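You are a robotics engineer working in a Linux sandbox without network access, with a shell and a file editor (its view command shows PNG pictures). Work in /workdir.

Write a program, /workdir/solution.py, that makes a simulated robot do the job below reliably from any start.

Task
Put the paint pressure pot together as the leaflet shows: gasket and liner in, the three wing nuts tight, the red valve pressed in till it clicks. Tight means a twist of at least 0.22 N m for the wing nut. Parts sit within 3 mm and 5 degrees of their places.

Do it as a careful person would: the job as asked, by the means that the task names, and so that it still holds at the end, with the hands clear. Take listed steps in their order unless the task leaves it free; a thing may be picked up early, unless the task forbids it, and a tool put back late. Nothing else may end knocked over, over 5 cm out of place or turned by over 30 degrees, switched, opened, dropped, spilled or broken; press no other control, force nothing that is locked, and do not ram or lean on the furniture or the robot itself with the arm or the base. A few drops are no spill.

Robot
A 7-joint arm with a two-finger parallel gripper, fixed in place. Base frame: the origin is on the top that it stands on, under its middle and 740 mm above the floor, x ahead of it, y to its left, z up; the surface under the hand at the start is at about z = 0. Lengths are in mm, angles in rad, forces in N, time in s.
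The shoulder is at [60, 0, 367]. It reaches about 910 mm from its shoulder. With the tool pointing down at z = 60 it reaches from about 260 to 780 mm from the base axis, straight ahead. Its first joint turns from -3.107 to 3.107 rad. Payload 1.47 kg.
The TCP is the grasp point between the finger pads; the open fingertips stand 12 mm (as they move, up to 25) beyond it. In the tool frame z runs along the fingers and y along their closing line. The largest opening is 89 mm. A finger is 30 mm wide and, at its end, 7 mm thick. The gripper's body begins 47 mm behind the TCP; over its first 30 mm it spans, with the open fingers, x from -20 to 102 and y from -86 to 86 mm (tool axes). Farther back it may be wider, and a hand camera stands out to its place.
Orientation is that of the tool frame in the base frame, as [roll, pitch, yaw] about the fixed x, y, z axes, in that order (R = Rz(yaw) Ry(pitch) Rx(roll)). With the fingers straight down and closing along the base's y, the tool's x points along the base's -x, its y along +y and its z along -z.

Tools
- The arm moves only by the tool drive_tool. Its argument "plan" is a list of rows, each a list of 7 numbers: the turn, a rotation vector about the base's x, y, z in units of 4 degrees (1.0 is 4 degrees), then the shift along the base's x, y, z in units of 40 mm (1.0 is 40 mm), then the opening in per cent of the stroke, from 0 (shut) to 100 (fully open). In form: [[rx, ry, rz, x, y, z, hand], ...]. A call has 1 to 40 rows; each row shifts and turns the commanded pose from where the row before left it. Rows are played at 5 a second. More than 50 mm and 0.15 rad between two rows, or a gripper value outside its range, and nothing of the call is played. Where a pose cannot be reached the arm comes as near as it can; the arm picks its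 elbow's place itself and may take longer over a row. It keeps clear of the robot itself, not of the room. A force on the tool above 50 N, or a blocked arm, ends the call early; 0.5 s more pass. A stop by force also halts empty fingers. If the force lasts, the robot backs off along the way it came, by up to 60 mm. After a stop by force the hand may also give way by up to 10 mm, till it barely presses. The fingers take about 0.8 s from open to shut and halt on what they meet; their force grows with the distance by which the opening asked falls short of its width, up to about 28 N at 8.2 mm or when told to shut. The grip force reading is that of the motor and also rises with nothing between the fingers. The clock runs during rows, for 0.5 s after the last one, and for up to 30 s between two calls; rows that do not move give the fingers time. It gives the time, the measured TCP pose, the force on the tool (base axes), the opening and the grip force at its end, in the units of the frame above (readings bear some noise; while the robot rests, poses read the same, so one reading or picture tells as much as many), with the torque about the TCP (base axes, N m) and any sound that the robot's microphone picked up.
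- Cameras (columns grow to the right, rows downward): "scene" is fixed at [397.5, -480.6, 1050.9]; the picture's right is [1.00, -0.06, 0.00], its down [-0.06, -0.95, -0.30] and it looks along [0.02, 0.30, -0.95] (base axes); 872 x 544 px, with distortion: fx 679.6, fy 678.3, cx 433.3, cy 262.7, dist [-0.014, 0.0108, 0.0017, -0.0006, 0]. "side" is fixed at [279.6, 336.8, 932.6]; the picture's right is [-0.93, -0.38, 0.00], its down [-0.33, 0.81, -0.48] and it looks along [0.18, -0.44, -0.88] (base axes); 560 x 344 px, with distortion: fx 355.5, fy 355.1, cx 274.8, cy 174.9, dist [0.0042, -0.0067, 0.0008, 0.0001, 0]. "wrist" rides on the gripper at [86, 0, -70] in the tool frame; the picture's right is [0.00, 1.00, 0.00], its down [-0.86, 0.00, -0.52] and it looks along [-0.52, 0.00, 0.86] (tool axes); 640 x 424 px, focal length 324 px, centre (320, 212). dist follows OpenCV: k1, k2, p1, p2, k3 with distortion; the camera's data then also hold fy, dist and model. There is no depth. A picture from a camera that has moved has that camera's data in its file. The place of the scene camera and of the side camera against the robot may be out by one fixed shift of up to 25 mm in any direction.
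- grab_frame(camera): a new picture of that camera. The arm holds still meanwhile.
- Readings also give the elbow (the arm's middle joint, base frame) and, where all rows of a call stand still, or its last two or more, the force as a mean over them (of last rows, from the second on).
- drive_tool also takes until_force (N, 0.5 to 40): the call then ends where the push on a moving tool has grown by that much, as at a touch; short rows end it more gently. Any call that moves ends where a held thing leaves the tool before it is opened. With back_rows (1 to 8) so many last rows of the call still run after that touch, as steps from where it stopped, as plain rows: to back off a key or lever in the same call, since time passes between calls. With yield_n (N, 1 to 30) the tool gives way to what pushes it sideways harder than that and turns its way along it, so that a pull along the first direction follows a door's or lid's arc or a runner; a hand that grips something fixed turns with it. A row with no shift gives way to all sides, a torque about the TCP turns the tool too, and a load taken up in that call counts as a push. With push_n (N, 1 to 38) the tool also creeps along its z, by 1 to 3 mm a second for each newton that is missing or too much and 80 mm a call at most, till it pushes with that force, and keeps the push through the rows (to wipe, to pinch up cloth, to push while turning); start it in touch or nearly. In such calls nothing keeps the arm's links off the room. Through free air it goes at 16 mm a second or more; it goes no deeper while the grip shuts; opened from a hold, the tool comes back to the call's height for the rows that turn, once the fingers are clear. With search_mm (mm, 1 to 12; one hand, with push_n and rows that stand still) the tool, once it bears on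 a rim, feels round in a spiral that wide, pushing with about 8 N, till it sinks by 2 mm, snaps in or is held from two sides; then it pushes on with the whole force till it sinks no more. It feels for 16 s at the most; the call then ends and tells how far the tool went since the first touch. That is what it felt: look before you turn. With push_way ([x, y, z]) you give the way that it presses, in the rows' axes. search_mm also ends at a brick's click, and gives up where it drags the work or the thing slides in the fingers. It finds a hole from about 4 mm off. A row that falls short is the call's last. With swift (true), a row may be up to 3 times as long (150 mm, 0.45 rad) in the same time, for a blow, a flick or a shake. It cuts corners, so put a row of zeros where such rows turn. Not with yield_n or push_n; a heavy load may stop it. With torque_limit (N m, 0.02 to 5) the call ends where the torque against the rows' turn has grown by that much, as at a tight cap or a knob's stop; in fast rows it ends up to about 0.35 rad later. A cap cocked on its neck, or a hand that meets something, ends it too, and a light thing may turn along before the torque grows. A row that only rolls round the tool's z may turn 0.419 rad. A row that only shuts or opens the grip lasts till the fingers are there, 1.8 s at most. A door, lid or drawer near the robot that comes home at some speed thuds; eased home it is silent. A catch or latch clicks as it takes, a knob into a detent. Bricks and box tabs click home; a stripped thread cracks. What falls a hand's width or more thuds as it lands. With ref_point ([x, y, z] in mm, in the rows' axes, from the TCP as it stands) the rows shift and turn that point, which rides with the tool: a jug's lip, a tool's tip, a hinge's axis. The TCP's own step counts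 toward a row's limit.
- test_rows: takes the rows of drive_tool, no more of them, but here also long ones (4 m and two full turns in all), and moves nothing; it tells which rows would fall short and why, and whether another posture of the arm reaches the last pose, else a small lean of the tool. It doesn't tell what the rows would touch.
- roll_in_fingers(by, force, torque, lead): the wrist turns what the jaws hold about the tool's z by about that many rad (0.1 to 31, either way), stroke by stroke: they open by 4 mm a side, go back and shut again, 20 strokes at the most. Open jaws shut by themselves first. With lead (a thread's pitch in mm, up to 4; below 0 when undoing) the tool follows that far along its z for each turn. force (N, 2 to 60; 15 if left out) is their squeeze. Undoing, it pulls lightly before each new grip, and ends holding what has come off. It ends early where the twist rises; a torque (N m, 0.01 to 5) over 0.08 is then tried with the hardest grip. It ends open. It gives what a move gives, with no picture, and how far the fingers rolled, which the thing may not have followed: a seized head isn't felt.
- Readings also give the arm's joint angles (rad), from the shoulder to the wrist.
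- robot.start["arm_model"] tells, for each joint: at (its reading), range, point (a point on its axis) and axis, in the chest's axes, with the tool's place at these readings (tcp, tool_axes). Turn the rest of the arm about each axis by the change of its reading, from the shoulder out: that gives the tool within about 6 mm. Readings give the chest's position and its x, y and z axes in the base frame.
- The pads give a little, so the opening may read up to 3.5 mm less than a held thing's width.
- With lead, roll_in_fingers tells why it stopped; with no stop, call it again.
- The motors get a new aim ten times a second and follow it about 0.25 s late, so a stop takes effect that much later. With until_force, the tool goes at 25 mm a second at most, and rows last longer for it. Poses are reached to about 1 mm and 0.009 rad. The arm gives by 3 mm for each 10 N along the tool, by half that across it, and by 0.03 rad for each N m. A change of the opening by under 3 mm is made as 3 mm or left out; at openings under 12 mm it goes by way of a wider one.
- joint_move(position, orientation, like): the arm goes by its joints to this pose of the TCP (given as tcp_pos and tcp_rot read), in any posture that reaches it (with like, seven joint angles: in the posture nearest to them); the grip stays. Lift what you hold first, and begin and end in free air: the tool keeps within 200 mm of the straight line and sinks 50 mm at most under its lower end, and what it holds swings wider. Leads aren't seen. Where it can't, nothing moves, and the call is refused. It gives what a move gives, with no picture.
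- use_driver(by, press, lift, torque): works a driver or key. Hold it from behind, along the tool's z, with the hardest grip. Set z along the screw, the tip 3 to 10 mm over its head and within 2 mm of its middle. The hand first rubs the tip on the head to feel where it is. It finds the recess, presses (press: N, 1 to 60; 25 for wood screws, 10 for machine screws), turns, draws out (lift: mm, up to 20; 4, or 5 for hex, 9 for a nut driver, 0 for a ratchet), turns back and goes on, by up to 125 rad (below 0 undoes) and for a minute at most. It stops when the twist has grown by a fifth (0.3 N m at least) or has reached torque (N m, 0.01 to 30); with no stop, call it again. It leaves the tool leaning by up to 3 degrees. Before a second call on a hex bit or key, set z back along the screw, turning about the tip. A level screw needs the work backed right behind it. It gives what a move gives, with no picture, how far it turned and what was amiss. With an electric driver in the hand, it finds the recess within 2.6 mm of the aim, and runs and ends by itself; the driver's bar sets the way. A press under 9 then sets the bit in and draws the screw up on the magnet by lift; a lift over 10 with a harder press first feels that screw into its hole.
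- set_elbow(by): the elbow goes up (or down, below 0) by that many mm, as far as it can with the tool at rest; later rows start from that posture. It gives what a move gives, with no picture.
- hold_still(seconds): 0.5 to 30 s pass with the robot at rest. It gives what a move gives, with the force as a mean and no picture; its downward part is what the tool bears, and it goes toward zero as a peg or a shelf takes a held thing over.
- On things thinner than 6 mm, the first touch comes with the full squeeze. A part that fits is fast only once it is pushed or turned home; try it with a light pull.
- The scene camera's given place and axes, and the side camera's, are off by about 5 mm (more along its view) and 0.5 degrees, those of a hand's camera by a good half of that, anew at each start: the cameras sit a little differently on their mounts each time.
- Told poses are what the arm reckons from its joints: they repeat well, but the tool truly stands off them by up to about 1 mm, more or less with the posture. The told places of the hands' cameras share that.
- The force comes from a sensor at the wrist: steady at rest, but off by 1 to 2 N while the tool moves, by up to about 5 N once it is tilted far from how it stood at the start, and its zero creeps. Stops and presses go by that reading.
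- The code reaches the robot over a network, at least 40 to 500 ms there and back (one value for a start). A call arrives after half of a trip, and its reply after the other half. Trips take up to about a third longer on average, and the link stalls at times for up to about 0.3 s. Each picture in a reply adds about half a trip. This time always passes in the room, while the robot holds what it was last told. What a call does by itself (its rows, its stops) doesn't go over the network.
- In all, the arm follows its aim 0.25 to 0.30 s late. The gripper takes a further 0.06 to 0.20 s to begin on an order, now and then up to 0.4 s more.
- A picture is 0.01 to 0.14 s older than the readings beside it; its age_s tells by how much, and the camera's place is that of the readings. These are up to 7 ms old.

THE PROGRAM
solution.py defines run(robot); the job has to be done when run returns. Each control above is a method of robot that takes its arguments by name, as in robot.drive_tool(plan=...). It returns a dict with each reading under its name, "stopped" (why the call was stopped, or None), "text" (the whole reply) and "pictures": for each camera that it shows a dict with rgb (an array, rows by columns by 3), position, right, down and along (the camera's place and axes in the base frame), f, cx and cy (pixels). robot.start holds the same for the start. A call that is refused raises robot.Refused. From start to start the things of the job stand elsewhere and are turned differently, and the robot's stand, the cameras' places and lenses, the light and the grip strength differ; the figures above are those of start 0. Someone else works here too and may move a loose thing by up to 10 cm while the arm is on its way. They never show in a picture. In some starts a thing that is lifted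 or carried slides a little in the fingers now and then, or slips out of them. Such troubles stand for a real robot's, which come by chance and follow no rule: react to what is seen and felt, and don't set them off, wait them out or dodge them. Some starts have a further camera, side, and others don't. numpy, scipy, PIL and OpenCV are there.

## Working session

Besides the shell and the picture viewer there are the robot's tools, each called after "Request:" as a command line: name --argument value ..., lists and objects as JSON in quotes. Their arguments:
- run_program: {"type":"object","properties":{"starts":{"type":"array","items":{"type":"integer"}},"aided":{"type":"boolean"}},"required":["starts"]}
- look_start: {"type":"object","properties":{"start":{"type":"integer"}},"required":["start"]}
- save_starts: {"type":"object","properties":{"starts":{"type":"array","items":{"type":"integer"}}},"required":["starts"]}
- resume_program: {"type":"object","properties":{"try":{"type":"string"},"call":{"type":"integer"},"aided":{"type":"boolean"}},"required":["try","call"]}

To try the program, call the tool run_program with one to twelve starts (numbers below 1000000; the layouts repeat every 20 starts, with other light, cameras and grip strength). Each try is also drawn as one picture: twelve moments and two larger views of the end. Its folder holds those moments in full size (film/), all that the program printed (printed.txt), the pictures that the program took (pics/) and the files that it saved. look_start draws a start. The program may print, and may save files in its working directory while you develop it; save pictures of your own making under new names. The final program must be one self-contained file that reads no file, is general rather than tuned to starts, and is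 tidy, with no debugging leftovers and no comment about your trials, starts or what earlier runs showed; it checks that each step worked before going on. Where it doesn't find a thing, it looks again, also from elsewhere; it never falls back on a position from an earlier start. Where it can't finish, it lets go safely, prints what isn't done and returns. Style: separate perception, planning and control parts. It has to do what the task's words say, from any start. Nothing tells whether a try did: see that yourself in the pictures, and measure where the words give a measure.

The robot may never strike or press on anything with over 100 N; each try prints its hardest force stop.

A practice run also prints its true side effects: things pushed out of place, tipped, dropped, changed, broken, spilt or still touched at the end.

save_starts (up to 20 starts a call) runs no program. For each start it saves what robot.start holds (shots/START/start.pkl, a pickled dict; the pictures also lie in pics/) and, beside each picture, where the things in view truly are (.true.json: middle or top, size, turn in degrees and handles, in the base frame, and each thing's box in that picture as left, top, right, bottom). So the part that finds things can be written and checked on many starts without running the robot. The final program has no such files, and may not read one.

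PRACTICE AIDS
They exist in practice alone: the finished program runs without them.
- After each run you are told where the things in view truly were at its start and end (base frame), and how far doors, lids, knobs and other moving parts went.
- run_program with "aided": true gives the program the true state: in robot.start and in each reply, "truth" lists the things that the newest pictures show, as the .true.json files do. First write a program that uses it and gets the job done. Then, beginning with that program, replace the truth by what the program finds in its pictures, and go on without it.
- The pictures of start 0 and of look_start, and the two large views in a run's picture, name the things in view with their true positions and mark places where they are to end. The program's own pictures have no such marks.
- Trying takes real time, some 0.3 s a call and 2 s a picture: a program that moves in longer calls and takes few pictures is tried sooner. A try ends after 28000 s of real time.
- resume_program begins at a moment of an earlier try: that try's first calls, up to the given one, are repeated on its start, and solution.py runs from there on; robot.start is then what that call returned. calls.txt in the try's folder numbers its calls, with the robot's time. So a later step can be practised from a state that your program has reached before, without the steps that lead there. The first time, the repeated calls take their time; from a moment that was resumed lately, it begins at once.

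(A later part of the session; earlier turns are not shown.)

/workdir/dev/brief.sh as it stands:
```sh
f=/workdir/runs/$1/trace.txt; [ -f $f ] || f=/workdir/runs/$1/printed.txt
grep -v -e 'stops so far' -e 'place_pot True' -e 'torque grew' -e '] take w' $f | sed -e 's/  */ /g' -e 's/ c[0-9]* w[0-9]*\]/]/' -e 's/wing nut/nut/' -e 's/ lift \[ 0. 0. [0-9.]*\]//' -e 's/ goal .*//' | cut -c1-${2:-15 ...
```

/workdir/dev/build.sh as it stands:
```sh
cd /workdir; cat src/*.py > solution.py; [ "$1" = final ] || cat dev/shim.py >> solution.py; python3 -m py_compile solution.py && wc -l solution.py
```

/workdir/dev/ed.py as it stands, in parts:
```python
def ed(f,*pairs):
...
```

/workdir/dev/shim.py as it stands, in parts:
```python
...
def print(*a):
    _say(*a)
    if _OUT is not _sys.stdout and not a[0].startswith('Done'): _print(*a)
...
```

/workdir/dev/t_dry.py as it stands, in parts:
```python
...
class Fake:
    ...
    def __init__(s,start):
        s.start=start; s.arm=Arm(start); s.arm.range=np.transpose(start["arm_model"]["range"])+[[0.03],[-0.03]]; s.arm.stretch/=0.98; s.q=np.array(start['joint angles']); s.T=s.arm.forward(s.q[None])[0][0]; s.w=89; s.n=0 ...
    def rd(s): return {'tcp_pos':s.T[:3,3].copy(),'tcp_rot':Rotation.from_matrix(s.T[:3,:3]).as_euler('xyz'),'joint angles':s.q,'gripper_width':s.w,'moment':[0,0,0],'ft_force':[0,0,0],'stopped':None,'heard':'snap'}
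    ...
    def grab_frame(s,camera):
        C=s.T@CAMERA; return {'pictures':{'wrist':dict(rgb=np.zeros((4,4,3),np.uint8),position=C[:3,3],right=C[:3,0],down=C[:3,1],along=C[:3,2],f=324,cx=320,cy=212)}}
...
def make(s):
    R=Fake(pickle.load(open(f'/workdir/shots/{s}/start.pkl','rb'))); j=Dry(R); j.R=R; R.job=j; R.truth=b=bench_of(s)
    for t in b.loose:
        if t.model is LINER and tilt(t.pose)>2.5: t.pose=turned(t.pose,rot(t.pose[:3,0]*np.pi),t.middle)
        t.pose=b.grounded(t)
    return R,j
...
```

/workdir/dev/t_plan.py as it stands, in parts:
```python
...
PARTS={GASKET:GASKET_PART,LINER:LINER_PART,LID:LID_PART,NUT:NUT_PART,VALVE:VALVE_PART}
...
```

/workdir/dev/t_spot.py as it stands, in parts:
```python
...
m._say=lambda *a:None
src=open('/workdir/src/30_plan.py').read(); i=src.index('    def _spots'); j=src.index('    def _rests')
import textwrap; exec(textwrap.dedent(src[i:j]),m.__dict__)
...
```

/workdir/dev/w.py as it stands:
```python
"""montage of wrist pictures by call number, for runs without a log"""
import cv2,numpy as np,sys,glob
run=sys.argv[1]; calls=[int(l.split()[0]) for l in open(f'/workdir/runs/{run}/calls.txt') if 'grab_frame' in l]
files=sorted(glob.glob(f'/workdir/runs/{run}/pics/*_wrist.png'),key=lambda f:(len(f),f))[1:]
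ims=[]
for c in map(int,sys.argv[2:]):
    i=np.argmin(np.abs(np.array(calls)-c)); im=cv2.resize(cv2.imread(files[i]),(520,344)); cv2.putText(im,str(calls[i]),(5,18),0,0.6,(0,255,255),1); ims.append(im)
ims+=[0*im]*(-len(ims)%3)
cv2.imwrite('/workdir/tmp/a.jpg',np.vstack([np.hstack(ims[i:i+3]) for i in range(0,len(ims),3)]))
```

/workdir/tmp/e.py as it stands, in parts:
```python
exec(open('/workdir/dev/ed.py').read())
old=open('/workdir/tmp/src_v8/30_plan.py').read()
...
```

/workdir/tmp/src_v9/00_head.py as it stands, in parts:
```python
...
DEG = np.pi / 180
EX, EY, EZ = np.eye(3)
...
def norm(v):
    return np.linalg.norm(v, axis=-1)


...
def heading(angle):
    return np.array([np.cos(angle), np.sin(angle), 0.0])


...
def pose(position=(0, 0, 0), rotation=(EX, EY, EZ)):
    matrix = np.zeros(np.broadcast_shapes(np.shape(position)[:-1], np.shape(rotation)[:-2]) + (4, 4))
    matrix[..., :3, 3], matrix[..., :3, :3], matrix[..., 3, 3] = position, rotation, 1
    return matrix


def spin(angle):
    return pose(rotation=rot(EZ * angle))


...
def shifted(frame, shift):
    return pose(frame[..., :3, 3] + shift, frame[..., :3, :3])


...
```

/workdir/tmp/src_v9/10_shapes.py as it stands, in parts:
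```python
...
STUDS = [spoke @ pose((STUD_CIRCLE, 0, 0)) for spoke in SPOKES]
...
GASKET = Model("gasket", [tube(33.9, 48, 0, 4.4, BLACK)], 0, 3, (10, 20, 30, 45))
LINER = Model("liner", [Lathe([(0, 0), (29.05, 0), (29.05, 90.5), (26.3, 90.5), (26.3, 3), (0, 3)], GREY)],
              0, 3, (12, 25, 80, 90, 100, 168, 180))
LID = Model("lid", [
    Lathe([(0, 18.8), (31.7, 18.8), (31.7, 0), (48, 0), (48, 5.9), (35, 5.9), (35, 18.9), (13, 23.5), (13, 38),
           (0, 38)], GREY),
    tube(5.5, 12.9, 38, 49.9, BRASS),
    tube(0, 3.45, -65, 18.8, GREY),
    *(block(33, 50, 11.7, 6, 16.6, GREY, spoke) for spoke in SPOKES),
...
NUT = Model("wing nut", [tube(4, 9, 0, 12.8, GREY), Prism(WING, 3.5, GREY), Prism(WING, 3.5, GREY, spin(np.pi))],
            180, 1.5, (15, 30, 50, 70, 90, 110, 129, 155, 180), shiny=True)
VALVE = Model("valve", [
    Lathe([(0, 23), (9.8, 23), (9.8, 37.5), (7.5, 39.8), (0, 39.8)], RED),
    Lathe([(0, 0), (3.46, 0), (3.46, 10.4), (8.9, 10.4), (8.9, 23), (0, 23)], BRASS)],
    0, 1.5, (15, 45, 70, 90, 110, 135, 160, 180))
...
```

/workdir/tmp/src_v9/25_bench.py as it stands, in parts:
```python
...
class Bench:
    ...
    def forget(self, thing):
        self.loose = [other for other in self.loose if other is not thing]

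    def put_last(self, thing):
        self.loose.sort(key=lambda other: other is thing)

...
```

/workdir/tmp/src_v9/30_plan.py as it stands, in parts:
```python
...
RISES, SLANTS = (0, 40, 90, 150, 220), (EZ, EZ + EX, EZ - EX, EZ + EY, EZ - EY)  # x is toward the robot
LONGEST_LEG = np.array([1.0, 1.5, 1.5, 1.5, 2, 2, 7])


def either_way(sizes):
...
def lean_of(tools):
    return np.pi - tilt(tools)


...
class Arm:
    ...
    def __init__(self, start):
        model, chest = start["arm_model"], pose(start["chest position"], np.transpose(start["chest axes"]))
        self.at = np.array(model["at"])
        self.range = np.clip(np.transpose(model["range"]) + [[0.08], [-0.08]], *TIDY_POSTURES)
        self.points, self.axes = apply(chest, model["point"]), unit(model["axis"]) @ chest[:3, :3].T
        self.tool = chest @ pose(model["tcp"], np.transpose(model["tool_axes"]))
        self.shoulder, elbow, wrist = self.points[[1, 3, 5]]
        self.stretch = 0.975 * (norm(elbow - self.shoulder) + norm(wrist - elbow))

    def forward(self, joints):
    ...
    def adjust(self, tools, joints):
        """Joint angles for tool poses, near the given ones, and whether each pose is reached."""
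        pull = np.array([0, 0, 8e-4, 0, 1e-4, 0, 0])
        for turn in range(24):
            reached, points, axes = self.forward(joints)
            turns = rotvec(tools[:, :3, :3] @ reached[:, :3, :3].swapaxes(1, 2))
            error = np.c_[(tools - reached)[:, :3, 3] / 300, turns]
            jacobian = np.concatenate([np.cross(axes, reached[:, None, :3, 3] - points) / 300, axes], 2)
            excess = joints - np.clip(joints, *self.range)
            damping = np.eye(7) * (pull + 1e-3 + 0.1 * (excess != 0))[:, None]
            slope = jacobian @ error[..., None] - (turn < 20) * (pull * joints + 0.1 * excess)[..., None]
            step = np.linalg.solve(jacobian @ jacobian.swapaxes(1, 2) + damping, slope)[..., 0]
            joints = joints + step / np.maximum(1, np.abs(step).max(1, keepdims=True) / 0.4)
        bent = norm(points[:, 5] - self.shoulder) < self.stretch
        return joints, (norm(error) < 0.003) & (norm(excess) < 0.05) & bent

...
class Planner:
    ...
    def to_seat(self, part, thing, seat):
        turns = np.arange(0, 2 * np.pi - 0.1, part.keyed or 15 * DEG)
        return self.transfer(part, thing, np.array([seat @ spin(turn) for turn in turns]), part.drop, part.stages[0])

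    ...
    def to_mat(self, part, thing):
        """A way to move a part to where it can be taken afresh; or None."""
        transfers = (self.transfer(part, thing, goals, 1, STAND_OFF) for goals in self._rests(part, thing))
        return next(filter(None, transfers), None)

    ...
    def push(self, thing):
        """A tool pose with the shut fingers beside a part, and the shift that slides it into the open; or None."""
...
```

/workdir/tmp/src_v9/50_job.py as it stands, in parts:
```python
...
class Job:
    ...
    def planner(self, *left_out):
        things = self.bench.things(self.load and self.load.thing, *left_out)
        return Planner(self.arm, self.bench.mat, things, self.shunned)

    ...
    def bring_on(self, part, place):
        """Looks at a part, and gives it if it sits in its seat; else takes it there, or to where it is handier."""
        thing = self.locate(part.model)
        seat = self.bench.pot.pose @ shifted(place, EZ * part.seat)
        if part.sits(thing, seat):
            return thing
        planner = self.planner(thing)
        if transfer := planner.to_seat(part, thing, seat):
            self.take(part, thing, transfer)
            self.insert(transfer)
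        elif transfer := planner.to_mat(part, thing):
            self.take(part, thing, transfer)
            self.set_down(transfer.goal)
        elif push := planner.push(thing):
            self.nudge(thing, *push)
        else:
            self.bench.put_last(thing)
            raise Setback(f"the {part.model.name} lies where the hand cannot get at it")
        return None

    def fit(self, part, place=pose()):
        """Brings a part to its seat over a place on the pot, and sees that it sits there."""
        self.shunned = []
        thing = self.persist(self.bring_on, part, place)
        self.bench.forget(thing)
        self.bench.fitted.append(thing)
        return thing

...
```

View /workdir/runs/050_start196/film.png

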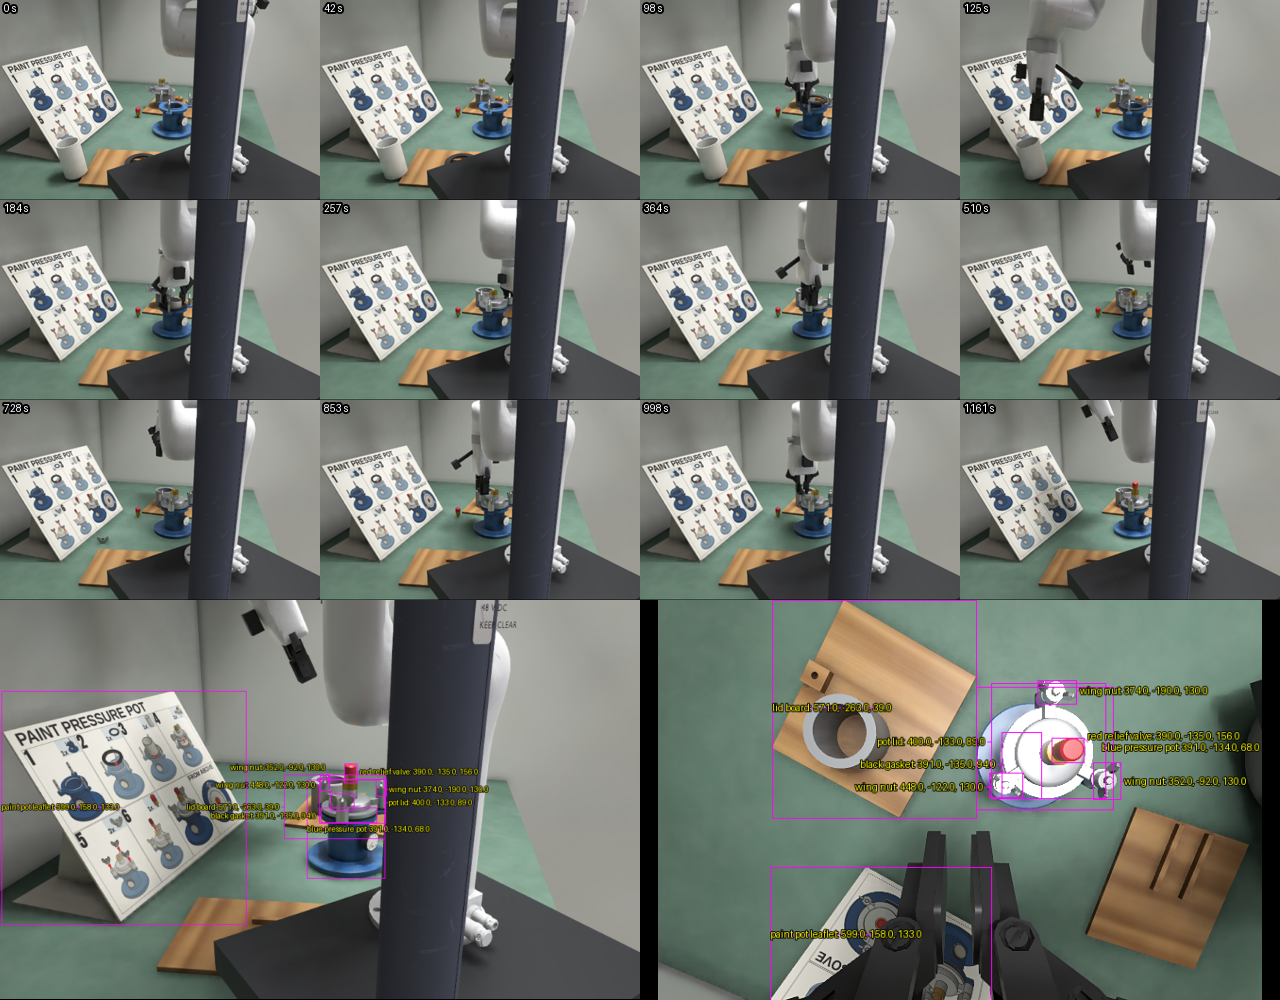

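```bash
cd /workdir; cat dev/shim.py; tail -5 runs/050_start196/printed.txt; awk '{c=substr($4,1,1); if(c=="g") printf "G%s ",$1; else printf "%s",c; if(NR%40==0) printf " [%ss]\n",$2}' runs/050_start196/calls.txt; echo; awk '{c=substr($4,1,1); if(c=="g") printf "G%s ",$1; else printf "%s",c; if(NR%40==0) printf " [%ss]\n",$2}' runs/050_start190/calls.txt
```

```text
# ---------------- development shim: logging, recording ----------------
import pickle as _pk, time as _tm, traceback as _tb, sys as _sys
np.set_printoptions(suppress=True, precision=1, linewidth=200)
_NAMES={'pressure pot':(POT,(0,0,68)),'black gasket':(GASKET,(0,0,2.6)),'cup':(LINER,(0,0,45.7)),'pot lid':(LID,(0,10,-8)),'nut':(NUT,(0,0,11.6)),'valve':(VALVE,(0,0,20)),'lid board':(LID_BOARD,(0,0,39)),'gasket board':(GASKET_BOARD,(0,0,8.7)),'leaflet':(LEAFLET,(0,0,133))}
class _Rec:
    def __init__(s, robot):
        s.r, s.start, s.Refused, s.log, s.truth, s.t, s.cpu = robot, robot.start, robot.Refused, [], [], 0, _tm.process_time()
    def __getattr__(s, name):
        def call(**k):
            w = _tm.time()
            try: o = getattr(s.r, name)(**k)
            except s.Refused as e:
                s.log.append((name, k, str(e))); _say('REFUSED', name, e); raise
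            s.log.append((name, k, {**o, 'wall': _tm.time() - w, 'pictures': {c: {a: b for a, b in p.items() if a != 'rgb'} for c, p in (o.get('pictures') or {}).items()}}))
            s.t = o.get('time_s', s.t)
            if name == 'grab_frame': s.truth = o.get('truth') or []
            else:
                ex = [l[:170] for l in o['text'].split('\n') if l.split(':')[0] not in ('time_s','tcp_pos','tcp_rot','ft_force','moment','gripper_width','grip_force','joint angles','elbow','chest position','chest axes','mean force','truth') and not l.startswith('joints allow') and 'as much as was asked' not in l and 'stops so far' not in l and 'torque grew' not in l and l.strip()]
                if ex: _say('  !', name, ex)
            return o
        return call
_R = None
_T0 = _tm.time()
_OUT = _sys.stdout
_print = print
def _say(*a): _print('[%d %.0fs c%.0f w%.0f]' % (len(_R.log), _R.t, _tm.process_time() - _R.cpu, _tm.time() - _T0), *a, flush=True, file=_OUT)
def print(*a):
    _say(*a)
    if _OUT is not _sys.stdout and not a[0].startswith('Done'): _print(*a)
def _desc(t, P=None):
    P = t.pose if P is None else P; s = '%s %s T%.1f Y%.0f s%.2f' % (t.model.name, P[:3, 3], tilt(P) / DEG, np.arctan2(P[1, 0], P[0, 0]) / DEG, t.support)
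    c = [(apply(P @ spin(k * 2 * np.pi / 3 * (m is LID)), off) - u['centre'], u) for u in _R.truth for n, (m, off) in _NAMES.items() if m is t.model and u['name'].endswith(n) for k in range(3)]
    if c: e, u = min(c, key=lambda c: norm(c[0])); s += ' | err %s T%s Y%s' % (e, u['tilt'], u['yaw'])
    return s
def _wrap(owner, name, after):
    f = getattr(owner, name) if not isinstance(owner, dict) else owner[name]
    def g(*a, **k):
        r = f(*a, **k); m = after(r, *a, **k)
        if m: _say(name, m)
        return r
    owner.__setitem__(name, g) if isinstance(owner, dict) else setattr(owner, name, g)
def _tr(r, p, part, t, *a): return 'NONE' if r is None else 'w%.0f cost %.2f lean %.0f/%.0f tipz %.1f lift %s goal %s' % (r.handle.width, r.cost, lean_of(t.pose @ r.grasp) / DEG, lean_of(r.goal @ r.grasp) / DEG, apply(r.grasp, EZ * fingertip(r.handle.width))[2], r.lift, r.goal[:3, 3])
_wrap(Job, 'survey', lambda r, j: 'cam %s %s\n   ' % (j.driver.camera.error[:3, 3], rotvec(j.driver.camera.error[:3, :3]) / DEG) + '\n   '.join(_desc(t).split('|')[0] for t in j.bench.fixtures[1:] + [j.bench.pot] + j.bench.loose))
_wrap(Bench, 'place', lambda r, b, t, v: '%dv ' % len(v) + _desc(t))
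_wrap(Bench, 'place_pot', lambda r, b, v, **k: (not r or _VERBOSE) and '%s %dv ' % (r, len(v)) + _desc(b.pot))
_wrap(Bench, 'still_there', lambda r, *a: not r and 'NO')
_wrap(Planner, 'to_seat', _tr); _wrap(Planner, 'to_mat', _tr)
_wrap(globals(), 'see_in_hand', lambda r, v, m, h: 'd %s r %s w%.1f ' % (r.middle - apply(h, m.middle), rotvec(r.pose[:3, :3] @ h[:3, :3].T) / DEG, v.opening) + _desc(r, v.tool @ r.pose))
_wrap(Job, 'take', lambda r, j, *a: 'w %.1f f %.1f' % (j.driver.width, j.driver.reading['grip_force']))
_wrap(Driver, 'move', lambda r, d, t, step=20, **k: (not r or gap(d.tool, t)[0] > 2) and '%s left %s F %s' % (r, (d.tool - t)[:3, 3], d.reading['ft_force']))
_wrap(Planner, 'low_way', lambda r, p, t, j, g, l: len(r) and 'up %.0f along %.0f of %.0f' % ((r[0] - t)[2, 3], norm((r[1] - r[0])[:3, 3]), norm((g - t)[:2, 3])))
_tw = []
_wrap(Driver, 'roll', lambda r, d, *a, **k: _tw.append('%.2f%s%.2f' % (d.joints[6], ':' if r else '!', d.twist)))
def _tight(r, j, *a): m = ' '.join(_tw); _tw.clear(); return m
_wrap(Job, 'tighten', _tight)
_wrap(Job, 'reach_nut', lambda r, j, n: _tw.append('(%.2f:%.2f)' % (j.driver.joints[6], j.driver.twist)))
_VERBOSE = True
_run = run
def run(robot):
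    global _R, _OUT
    if type(robot).__name__ != 'Replay': _OUT = open('trace.txt', 'w')
    _R = _Rec(robot)
    try: _run(_R)
    except Exception: print(_tb.format_exc())
    _say('end')
    if type(robot).__name__ != 'Replay': _pk.dump(({k: v for k, v in robot.start.items() if k != 'pictures'}, _R.log), open('log.pkl', 'wb'))
Done: the liner.
Done: the lid.
Trying again: the wing nut slipped out of the fingers.
Done: the wing nuts.
Done: the valve.
jG2 jG4 jG6 jG8 jG10 jG12 jG14 jG16 jG18 jjjG22 jG24 jG26 jG28 jjjG32 jG34 djG37 ddd [87.4s]
djjG44 G45 ddG48 ddddjdG55 jG57 jjG60 jG62 jG64 jG66 djG69 dddddjdG77 jG79 d [155.1s]
jddddjjG88 G89 ddG92 ddddjdG99 jG101 jG103 jG105 djG108 ddddjjG115 G116 ddG119 d [226.7s]
dddjdG126 jG128 jjG131 jG133 djG136 ddddjjjG144 G145 ddddddjdG154 jG156 jG158 jG160  [289.7s]
djdddddddddddddddjdG180 jG182 jjG185 jG187 djG190 ddddjjG197 G198 dd [404.2s]
ddddjdG207 jG209 jG211 jG213 djddddddddddddddjdG232 jG234 jjjG238 jG240  [516.1s]
jG242 jG244 djG247 dddG251 djjjdjdddG261 jjjjdjG268 jG270 jjjdddddG279 d [666.1s]
dddddddddddddjjjjdG299 jG301 jG303 jG305 jG307 jjG310 jG312 djG315 ddddd [757.9s]
jdG323 jG325 djddddjjG334 G335 ddddjdG342 jG344 jG346 jG348 djdddddddddd [864.9s]
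ddddjdG367 jG369 jG371 jG373 djdddddddddddddddddddddddjd [944.5s]
G401 jG403 djdddddddddddddddjdG423 jG425 djddddddddddddd [1024.9s]
dddddddjdG450 jG452 djddddddjdG463 jG465 djddddddjdG476 jG478 dj [1088.1s]
dddddddjjdG491 jG493 djG496 ddddjjG503 G504 ddddjdG511 jG513 djddddd [1150.5s]
ddddddj
jG2 jG4 jG6 jG8 jG10 jG12 jG14 jG16 jG18 jjG21 jG23 jG25 jG27 jjG30 jG32 djG35 ddddj [71.7s]
jG42 G43 ddG46 ddddjdG53 jG55 jG57 jG59 djG62 ddddjjG69 G70 ddG73 ddddjdG80  [135.9s]
jG82 jG84 jG86 djG89 ddddjjG96 G97 dG99 ddG102 ddddjdG109 jG111 jjG114 jG116 djG119 d [209.8s]
dddddjdG128 jG130 jG132 jG134 djddddjjjG144 ddddjdG151 jG153 jG155 jG157 djj [296.5s]
G161 ddddjjjjG170 G171 ddddddjjdG181 jG183 jG185 jG187 djddddddddddd [405.9s]
dddjdG206 jG208 jjG211 jG213 djG216 ddddjjG223 G224 ddddddjdG233 jG235 jG237 jG239 d [480.1s]
jddddddddddddddjdG258 jG260 jjjG264 jG266 jG268 jG270 djG273 jG275 djG278 jG280  [659.1s]
djG283 jG285 djG288 jG290 djG293 jG295 djG298 jG300 djG303 jG305 djG308 jG310 djG313 jG315 djG318 jG320  [965.8s]
djG323 jG325 djG328 jG330 djG333 jG335 ddjj
```

```bash
cd /workdir; python3 dev/w.py 050_start196 247 251 261 268 270 279 299 301 310; sed -n 245,300p runs/050_start196/calls.txt | tr '\n' ';'
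```

```text
245 534.6 s drive_tool;246 538.1 s joint_move;247 538.3 s grab_frame;248 541.5 s drive_tool;249 542.8 s drive_tool;250 545.4 s drive_tool;251 545.6 s grab_frame;252 550.4 s drive_tool;253 556.0 s joint_move;254 558.3 s joint_move;255 560.4 s joint_move;256 566.9 s drive_tool;257 569.4 s joint_move;258 578.3 s drive_tool;259 580.3 s drive_tool;260 588.2 s drive_tool;261 588.5 s grab_frame;262 595.8 s joint_move;263 598.5 s joint_move;264 601.1 s joint_move;265 602.9 s joint_move;266 610.9 s drive_tool;267 612.9 s joint_move;268 613.1 s grab_frame;269 616.5 s joint_move;270 616.7 s grab_frame;271 623.1 s joint_move;272 626.0 s joint_move;273 627.7 s joint_move;274 636.7 s drive_tool;275 641.5 s drive_tool;276 646.0 s drive_tool;277 656.6 s drive_tool;278 664.5 s drive_tool;279 664.7 s grab_frame;280 666.1 s drive_tool;281 667.5 s drive_tool;282 668.7 s drive_tool;283 669.6 s drive_tool;284 670.8 s drive_tool;285 672.3 s drive_tool;286 674.6 s drive_tool;287 675.4 s drive_tool;288 676.6 s drive_tool;289 677.6 s drive_tool;290 678.4 s drive_tool;291 679.2 s drive_tool;292 680.4 s drive_tool;293 681.8 s drive_tool;294 684.6 s joint_move;295 687.1 s joint_move;296 689.7 s joint_move;297 690.8 s joint_move;298 692.4 s drive_tool;299 692.6 s grab_frame;300 695.6 s joint_move;
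```

View /workdir/tmp/a.jpg

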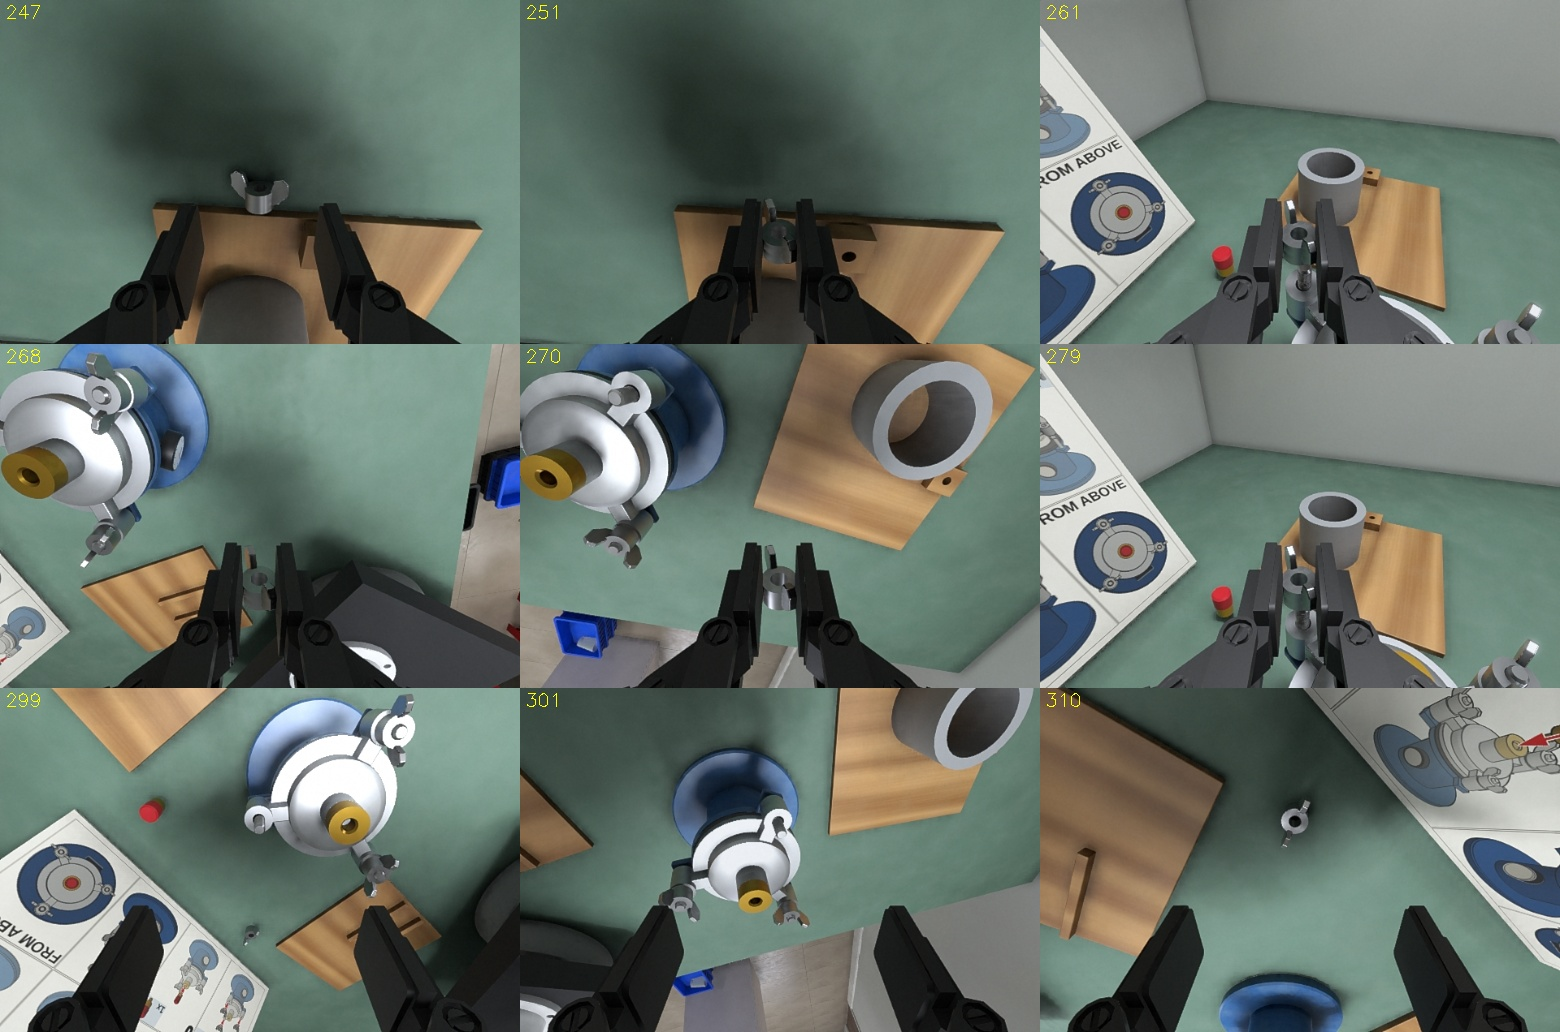

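```bash
cd /workdir; cat > tmp/e7.py <<'E'
exec(open('dev/ed.py').read())
ed('src/30_plan.py',
"        self.stretch = 0.975 * (norm(elbow - self.shoulder) + norm(wrist - elbow))\n",
"        self.length, self.stretch = norm(elbow - self.shoulder) + norm(wrist - elbow), EASY_STRETCH\n",
"< self.stretch\n","< self.stretch * self.length\n",
"LONGEST_LEG = np.array([1.0, 1.5, 1.5, 1.5, 2, 2, 7])\n",
"LONGEST_LEG = np.array([1.0, 1.5, 1.5, 1.5, 2, 2, 7])\nEASY_STRETCH, FULL_STRETCH = 0.975, 0.997  # how far the wrist may go from the shoulder, in lengths of the arm\n")
ed('src/50_job.py',
"            self.bench.put_last(thing)\n","            self.bench.put_last(thing)\n            self.arm.stretch = FULL_STRETCH\n",
"        self.shunned = []\n        thing = self.persist","        self.shunned, self.arm.stretch = [], EASY_STRETCH\n        thing = self.persist")
E
cat dev/ed.py; python3 tmp/e7.py; diff -r src tmp/src_v9; sed -i 's|s.arm.stretch/=0.98|s.arm.stretch=1.001|' dev/t_dry.py
cat > dev/t_far.py <<'E'
from t_dry import *
R,j=make(30); b=j.bench=R.truth; arm=j.arm
for t in list(b.loose):
    if t.model in (GASKET,LINER,LID): t.pose=b.pot.pose@pose(EZ*PARTS[t.model].seat); b.forget(t); b.fitted.append(t)
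M={'n':NUT,'v':VALVE}[sys.argv[1]]; part=PARTS[M]
t=[t for t in b.loose if t.model is M][0]; b.loose=[t]
for r in (820,840,856,870,885):
  o=[]
  for yaw in ((0,20,45,70,90) if M is NUT else (0,)):
    a=-27.7*DEG; t.pose=pose(arm.shoulder*[1,1,0]+r*heading(a))@spin(a+yaw*DEG); s=''
    for arm.stretch in (EASY_STRETCH,FULL_STRETCH):
        p=j.planner(t); seat=b.pot.pose@shifted(STUDS[0] if M is NUT else pose(),EZ*part.seat)
        tr=p.to_seat(part,t,seat) or p.to_mat(part,t)
        if tr: s+='w%.0f L%.0f'%(tr.handle.width,lean_of(t.pose@tr.grasp)/DEG); break
        if p.push(t): s+='push'; break
        s+='-'
    o.append(s)
  print(r,o,flush=True)
E
cd dev; (timeout 550 python3 t_far.py n > ../tmp/p1.txt 2>&1 & timeout 550 python3 t_far.py v > ../tmp/p2.txt 2>&1; wait); cat ../tmp/p1.txt ../tmp/p2.txt
```

```text
def ed(f,*pairs):
    p='/workdir/src/'+f if '/' not in f else f; s=open(p).read()
    for a,b in zip(pairs[::2],pairs[1::2]):
        if isinstance(a,tuple):
            i=s.index(a[0]); j=s.index(a[1],i+1) if a[1] else len(s); s=s[:i]+b+s[j:]
        else:
            assert s.count(a)==1,(s.count(a),a); s=s.replace(a,b)
    open(p,'w').write(s)
diff -r src/30_plan.py tmp/src_v9/30_plan.py
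15d14
< EASY_STRETCH, FULL_STRETCH = 0.975, 0.997  # how far the wrist may go from the shoulder, in lengths of the arm
135c134
<         self.length, self.stretch = norm(elbow - self.shoulder) + norm(wrist - elbow), EASY_STRETCH
---
>         self.stretch = 0.975 * (norm(elbow - self.shoulder) + norm(wrist - elbow))
180c179
<         bent = norm(points[:, 5] - self.shoulder) < self.stretch * self.length
---
>         bent = norm(points[:, 5] - self.shoulder) < self.stretch
diff -r src/50_job.py tmp/src_v9/50_job.py
313d312
<             self.arm.stretch = FULL_STRETCH
319c318
<         self.shunned, self.arm.stretch = [], EASY_STRETCH
---
>         self.shunned = []
820 ['w18 L40', 'w18 L40', 'w18 L60', 'w37 L40', 'w37 L30']
840 ['w18 L50', 'w18 L50', '-w18 L60', '-w37 L40', 'w37 L50']
856 ['w4 L50', '-w4 L40', '--', '--', '-w37 L50']
820 ['w20 L30']
840 ['w20 L50']
856 ['-w20 L40']
870 ['--']
885 ['--']
```

```bash
cd /workdir; sh dev/build.sh; awk 'length>120' src/*.py
```

```text
2071 solution.py
```

Request:
run_program --starts '[190,196]' --aided true

```text
start 190: the program ran to its end; ended at 909 s after 445 calls; force stops 0; side effects: none; picture: runs/051_start190/film.png
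truly, at the start (base frame, mm): blue pressure pot middle [436.0, -92.0, 68.0], turned 45.0 degrees; black gasket middle [283.0, 52.0, 20.0], turned -43.0 degrees; white liner cup middle [496.0, 138.0, 46.0], turned -54.0 degrees; pot lid middle [699.0, -228.0, 70.0], turned -45.0 degrees; red relief valve middle [523.0, -247.0, 20.0], turned -51.0 degrees; wing nut middle [758.0, -369.0, 12.0], turned -22.0 degrees; wing nut middle [618.0, -281.0, 20.0], turned -79.0 degrees; wing nut middle [658.0, -361.0, 20.0], turned 20.0 degrees
truly, at the end (base frame, mm): blue pressure pot middle [436.0, -92.0, 68.0], turned 45.0 degrees; black gasket middle [437.0, -92.0, 94.0], turned -14.0 degrees; white liner cup middle [437.0, -93.0, 64.0], turned -88.0 degrees; pot lid middle [445.0, -90.0, 89.0], turned -75.0 degrees; red relief valve middle [436.0, -92.0, 156.0], turned -44.0 degrees; wing nut middle [492.0, -77.0, 130.0], turned -14.0 degrees; wing nut middle [395.0, -51.0, 130.0], turned -24.0 degrees; wing nut middle [422.0, -148.0, 130.0], turned -31.0 degrees; paint pot leaflet middle [715.0, 167.0, 133.0], turned -45.0 degrees; gasket board middle [312.0, 83.0, 9.0], turned -43.0 degrees; lid board middle [665.0, -262.0, 39.0], turned -45.0 degrees

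start 196: the program ran to its end; ended at 1024 s after 490 calls; force stops 0; side effects: none; picture: runs/051_start196/film.png
truly, at the start (base frame, mm): blue pressure pot middle [390.0, -129.0, 68.0], turned -79.0 degrees; black gasket middle [236.0, 79.0, 20.0], turned -38.0 degrees; white liner cup middle [311.0, 242.0, 49.0], turned 135.0 degrees; pot lid middle [600.0, -208.0, 70.0], turned -26.0 degrees; red relief valve middle [561.0, -83.0, 20.0], turned 135.0 degrees; wing nut middle [681.0, -327.0, 8.0], turned -135.0 degrees; wing nut middle [543.0, -326.0, 20.0], turned -104.0 degrees; wing nut middle [572.0, -367.0, 20.0], turned 110.0 degrees; lid board middle [571.0, -263.0, 39.0], turned -49.0 degrees
truly, at the end (base frame, mm): blue pressure pot middle [390.0, -129.0, 68.0], turned -79.0 degrees; black gasket middle [390.0, -129.0, 94.0], turned -4.0 degrees; white liner cup middle [391.0, -129.0, 64.0], turned 54.0 degrees; pot lid middle [399.0, -128.0, 89.0], turned -79.0 degrees; red relief valve middle [390.0, -129.0, 156.0], turned 129.0 degrees; wing nut middle [447.0, -118.0, 130.0], turned 48.0 degrees; wing nut middle [352.0, -85.0, 130.0], turned 98.0 degrees; wing nut middle [371.0, -184.0, 130.0], turned 109.0 degrees; lid board middle [572.0, -263.0, 39.0], turned -49.0 degrees; paint pot leaflet middle [599.0, 158.0, 133.0], turned -50.0 degrees
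Trying again: the wing nut has moved.
Trying again: the wing nut slipped out of the fingers.
Trying again: the wing nut slipped out of the fingers.
```

```bash
cd /workdir; ls dev; cat > solution.py <<'E'
def run(robot):
    print({k: v for k, v in robot.start.items() if k not in ("pictures", "arm_model", "truth", "text")})
    print(robot.start["text"][:600])
    for c in ("wrist", "scene", "side"):
        try:
            o = robot.grab_frame(camera=c)
            print([(u["name"], u["centre"], u["yaw"], u["tilt"]) for u in o.get("truth") or [] if "nut" in u["name"] or "pressure" in u["name"]])
        except robot.Refused as e:
            print(e)
E
sh dev/brief.sh 051_start196 170 | sed -n '/Done: the lid/,$p' | grep -v tighten | head -70
```

```text
all.sh
brief.sh
build.sh
calls.py
collect.py
data.py
ed.py
exp_valve.py
explib.py
m1.py
m2.py
meas.py
mkrep.py
mkrep2.py
mont.py
overhead.py
potstat.py
presses.py
replay.py
shapes_old.py
shim.py
showshots.py
slipstat.py
slipstat2.py
states.py
t_board.py
t_close.py
t_cmp.py
t_drop.py
t_drop2.py
t_dry.py
t_exec.py
t_far.py
t_flip.py
t_hand.py
t_hand2.py
t_handshape.py
t_hard.py
t_ik.py
t_leaf.py
t_lift.py
t_misc.py
t_near.py
t_near2.py
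t_plan.py
t_pot1.py
t_rand.py
t_rand2.py
t_refuse.py
t_route.py
t_spot.py
t_state.py
t_survey.py
t_why.py
truths.py
v.py
w.py
[116 225s] Done: the lid.
[121 234s] place 2v nut [ 544.2 -325.7 7.9] T0.0 Y76 s0.80 | err [ 1.2 0.3 -0.5] T0 Y-104.0
[121 234s] to_seat w18 cost 0.20 lean 0/0 tipz 2.5
[124 239s] still_there NO
[124 239s] Trying again: the nut has moved.
[131 248s] place 2v nut [ 491.7 -257. 8. ] T0.0 Y63 s0.82 | err [ 1.7 -0. -0.4] T0 Y-117.0
[135 261s] place 4v nut [ 491.7 -256.9 8. ] T0.0 Y63 s0.84 | err [ 1.7 0.1 -0.4] T0 Y-117.0
[135 261s] to_seat w18 cost 0.21 lean 0/0 tipz 2.5
[141 276s] ! drive_tool ['stopped in row 3: the held thing left the tool; the commanded pose is now the measured one']
[141 276s] move False left [ 0.1 -0.4 0.5] F [0.6, 0.4, 0.3]
[141 276s] Trying again: the nut slipped out of the fingers.
[148 286s] place 2v nut [ 493.2 -257.3 7.9] T0.0 Y57 s0.83 | err [ 1.2 -0.3 -0.5] T0 Y-123.0
[148 286s] to_seat w18 cost 0.21 lean 0/0 tipz 2.5
[153 297s] low_way up 59 along 70 of 222
[159 304s] see_in_hand d [ 0.2 -0.1 0.2] r [-0.2 0.6 -1.1] w17.2 nut [353.7 -85.2 150.5] T0.7 Y-18 s0.67 | err [ 0.6 -0.1 -0.9] T0 Y161.0
[161 310s] move False left [-0.5 0.4 2.3] F [0.0, 0.6, 0.5]
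[168 318s] place 2v nut [353.2 -85. 126.8] T0.0 Y-14 s0.73 | err [1.2 0. 0.4] T0 Y166.0
[172 324s] place 2v nut [353. -85.1 126.1] T0.0 Y-14 s0.74 | err [ 1. -0.1 -0.3] T0 Y166.0
[193 405s] place 2v nut [352.7 -85.1 119.5] T0.0 Y175 s0.71 | err [ 0.7 -0.1 0.1] T0 Y-4.0
[198 414s] place 2v nut [ 574.2 -367.3 8.6] T0.0 Y110 s0.81 | err [ 2.2 -0.3 0.2] T0 Y110.0
[198 414s] to_seat w18 cost 0.17 lean 0/0 tipz 2.5
[204 427s] low_way up 1 along 170 of 273
[209 432s] see_in_hand d [-0.1 0.2 0.7] r [-0.1 -0.1 0.1] w17.2 nut [ 372. -183.8 150.4] T0.3 Y146 s0.75 | err [ 1. 0.3 -0. ] T0 Y146.0
[211 437s] move False left [-0.1 -0. 2.7] F [-0.2, 0.3, 0.5]
[218 446s] place 2v nut [ 372. -183.8 126.2] T0.0 Y144 s0.74 | err [ 1. -0.8 -0.2] T0 Y144.0
[222 452s] place 2v nut [ 372.1 -183.9 126.3] T0.0 Y144 s0.80 | err [ 1.1 -0.9 -0.1] T0 Y144.0
[243 533s] place 2v nut [ 372.2 -184. 119.4] T0.0 Y81 s0.71 | err [ 1.2 0. -0. ] T0 Y-99.0
[248 541s] place 2v nut [226.5 32.1 17.7] T48.4 Y163 s0.09 | err [-126.5 125.7 -105.6] T0 Y-4.0
[255 558s] place 2v nut [ 674.1 -319. 8.4] T90.4 Y45 s0.78 | err [ 1.3 -0.2 0.4] T90 Y-135.0
[261 572s] place 4v nut [ 674.1 -319.1 8.3] T89.8 Y45 s0.78 | err [ 1.3 -0.2 0.4] T90 Y-135.0
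[261 572s] to_seat w37 cost 6.54 lean 1/90 tipz 11.5
[267 588s] ! drive_tool ['stopped in row 3: the held thing left the tool; the commanded pose is now the measured one']
[267 588s] move False left [-0.2 -0.3 -0.9] F [0.1, 0.4, -0.5]
[267 588s] Trying again: the nut slipped out of the fingers.
[274 598s] place 2v nut [ 634.5 -366.5 0.5] T0.0 Y5 s0.77 | err [1.5 0.5 0.1] T0 Y5.0
[278 612s] place 4v nut [ 634.4 -366.5 0.3] T0.0 Y5 s0.79 | err [ 1.4 0.5 -0.1] T0 Y5.0
[278 612s] to_seat w37 cost 1.09 lean 0/0 tipz 8.0
[284 630s] low_way up 56 along 200 of 310
[289 636s] see_in_hand d [0. 0.3 1.6] r [0.8 0.1 0.7] w36.8 nut [ 448. -118.1 149.1] T0.7 Y85 s0.76 | err [ 1. -0.3 -0.3] T0 Y86.0
[291 642s] move False left [-0.1 0.4 2.3] F [0.2, 0.2, 0.1]
[298 650s] place 2v nut [ 448. -117.7 126.4] T0.0 Y86 s0.78 | err [ 1. -0.7 0. ] T0 Y86.0
[302 657s] place 2v nut [ 447.8 -117.3 126.2] T0.0 Y86 s0.69 | err [ 0.8 -0.3 -0.2] T0 Y86.0
[322 736s] place 2v nut [ 448.1 -117.5 119.6] T0.0 Y73 s0.73 | err [1.1 0.5 0.2] T0 Y-107.0
[326 741s] place 2v nut [352.8 -85.3 119.1] T0.0 Y176 s0.72 | err [ 0.8 -0.3 -0.3] T0 Y-4.0
[352 792s] place 2v nut [ 372.4 -183.7 119.2] T0.0 Y81 s0.72 | err [ 1.4 0.3 -0.2] T0 Y-99.0
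[379 838s] place 2v nut [ 448. -117.7 119.7] T0.0 Y73 s0.68 | err [1. 0.3 0.3] T0 Y-107.0
[404 886s] place 2v nut [353.2 -85. 118.2] T0.0 Y98 s0.78 | err [ 1.2 -0. -0.2] T0 Y99.0
[417 909s] place 2v nut [ 372.2 -183.8 118.9] T0.0 Y122 s0.74 | err [1.2 0.2 0.5] T0 Y122.0
[436 938s] place 2v nut [ 448.1 -117.9 119.1] T0.0 Y57 s0.72 | err [1.1 0.1 0.7] T0 Y57.0
[448 958s] Done: the nuts.
[454 966s] place 2v valve [561.8 -83.1 0.4] T0.0 Y2 s0.81 | err [ 0.8 -0.1 0.4] T0 Y135.0
[454 966s] to_seat w20 cost 0.01 lean 0/0 tipz 21.0
[460 979s] low_way up 34 along 40 of 176
[465 984s] see_in_hand d [-0.3 0.2 -0.3] r [ 1.2 -0.9 1.4] w19.6 valve [ 390.9 -128.9 162. ] T1.6 Y-5 s0.74 | err [ 1. -0.4 1. ] T1 Y129.0
[467 988s] move False left [-0.1 -0. 10.8] F [0.0, 0.6, -0.5]
[469 993s] move False left [-0.3 -0.3 3.6] F [-0.3, 0.8, 0.6]
[476 1002s] place 2v valve [ 391. -129.7 137.3] T0.0 Y-2 s0.77 | err [ 1. -0.7 0.3] T0 Y129.0
[479 1009s] move False left [ 0.4 -0.5 4.2] F [0.3, 0.7, 0.4]
[485 1015s] ! drive_tool ['heard: snap']
[487 1018s] Done: the valve.
[490 1024s] end
```

Request:
resume_program --try "050_start196" --call 282 --aided true

```text
start 196: the program ran to its end; ended at 670 s after 3 calls; force stops 0; side effects: pot nut is still touched; pot nut is still touched; pot nut does not stay where it was left; picture: runs/052_start196/film.png
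truly, at the start (base frame, mm): blue pressure pot middle [390.0, -129.0, 68.0], turned -79.0 degrees; black gasket middle [236.0, 79.0, 20.0], turned -38.0 degrees; white liner cup middle [311.0, 242.0, 49.0], turned 135.0 degrees; pot lid middle [600.0, -208.0, 70.0], turned -26.0 degrees; red relief valve middle [561.0, -83.0, 20.0], turned 135.0 degrees; wing nut middle [681.0, -327.0, 8.0], turned -135.0 degrees; wing nut middle [543.0, -326.0, 20.0], turned -104.0 degrees; wing nut middle [572.0, -367.0, 20.0], turned 110.0 degrees; lid board middle [571.0, -263.0, 39.0], turned -49.0 degrees
truly, at the end (base frame, mm): blue pressure pot middle [386.0, -136.0, 68.0], turned -73.0 degrees; pot lid middle [396.0, -134.0, 89.0], turned -73.0 degrees; red relief valve middle [561.0, -83.0, 20.0], turned 135.0 degrees; wing nut middle [449.0, -119.0, 152.0], turned 174.0 degrees; wing nut middle [373.0, -192.0, 131.0], turned -69.0 degrees; lid board middle [571.0, -263.0, 39.0], turned -49.0 degrees; gasket board middle [264.0, 115.0, 9.0], turned -38.0 degrees; paint pot leaflet middle [599.0, 158.0, 133.0], turned -50.0 degrees
{'stopped': None, 'time_s': 668.7, 'tcp_pos': [428.4, -108.7, 166.3], 'tcp_rot': [3.065, -1.527, -0.372], 'ft_force': [-1.1, 3.2, 14.7], 'moment': [0.79, 1.21, -0.37], 'gripper_width': 16.8, 'grip_force': 27.5, 'joint angles': [-0.496, 0.52, 0.347, 2.983, -2.866, 1.892, 3.063], 'elbow': [233.9, -74.1, 596.9], "joints allow a turn about the tool's z of": [0.175, -6.283], 'chest position': [-0.2, 0.2, 367.0], 'chest axes': [[1.0, 0.0, 0.0009], [0.0, 1.0, -0.0003], [-0.0009, 0.0003, 1.0]]}
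time_s: 668.7
tcp_pos: [428.4, -108.7, 166.3]
tcp_rot: [3.065, -1.527, -0.372]
ft_force: [-1.1, 3.2, 14.7]
moment: [0.79, 1.21, -0.37]
gripper_width: 16.8
grip_force: 27.5
joint angles: [-0.496, 0.52, 0.347, 2.983, -2.866, 1.892, 3.063]
elbow: [233.9, -74.1, 596.9]
joints allow a turn about the tool's z of: [0.175, -6.283]
chest position: [-0.2, 0.2, 367.0]
chest axes: [[1.0, 0.0, 0.0009], [0.0, 1.0, -0.0003], [-0.0009, 0.0003, 1.0]]
[('blue pressure pot', [386.0, -136.0, 68.0], -73.0, 0), ('wing nut', [449.0, -119.0, 151.0], 174.0, 0), ('wing nut', [344.0, -96.0, 131.0], 60.0, 0), ('wing nut', [373.0, -192.0, 131.0], -69.0, 0)]
[('blue pressure pot', [386.0, -136.0, 68.0], -73.0, 0), ('wing nut', [449.0, -119.0, 151.0], 174.0, 0), ('wing nut', [344.0, -96.0, 131.0], 60.0, 0), ('wing nut', [373.0, -192.0, 131.0], -69.0, 0)]
[('blue pressure pot', [386.0, -136.0, 68.0], -73.0, 0), ('wing nut', [449.0, -119.0, 151.0], 174.0, 0), ('wing nut', [373.0, -192.0, 131.0], -69.0, 0)]
```

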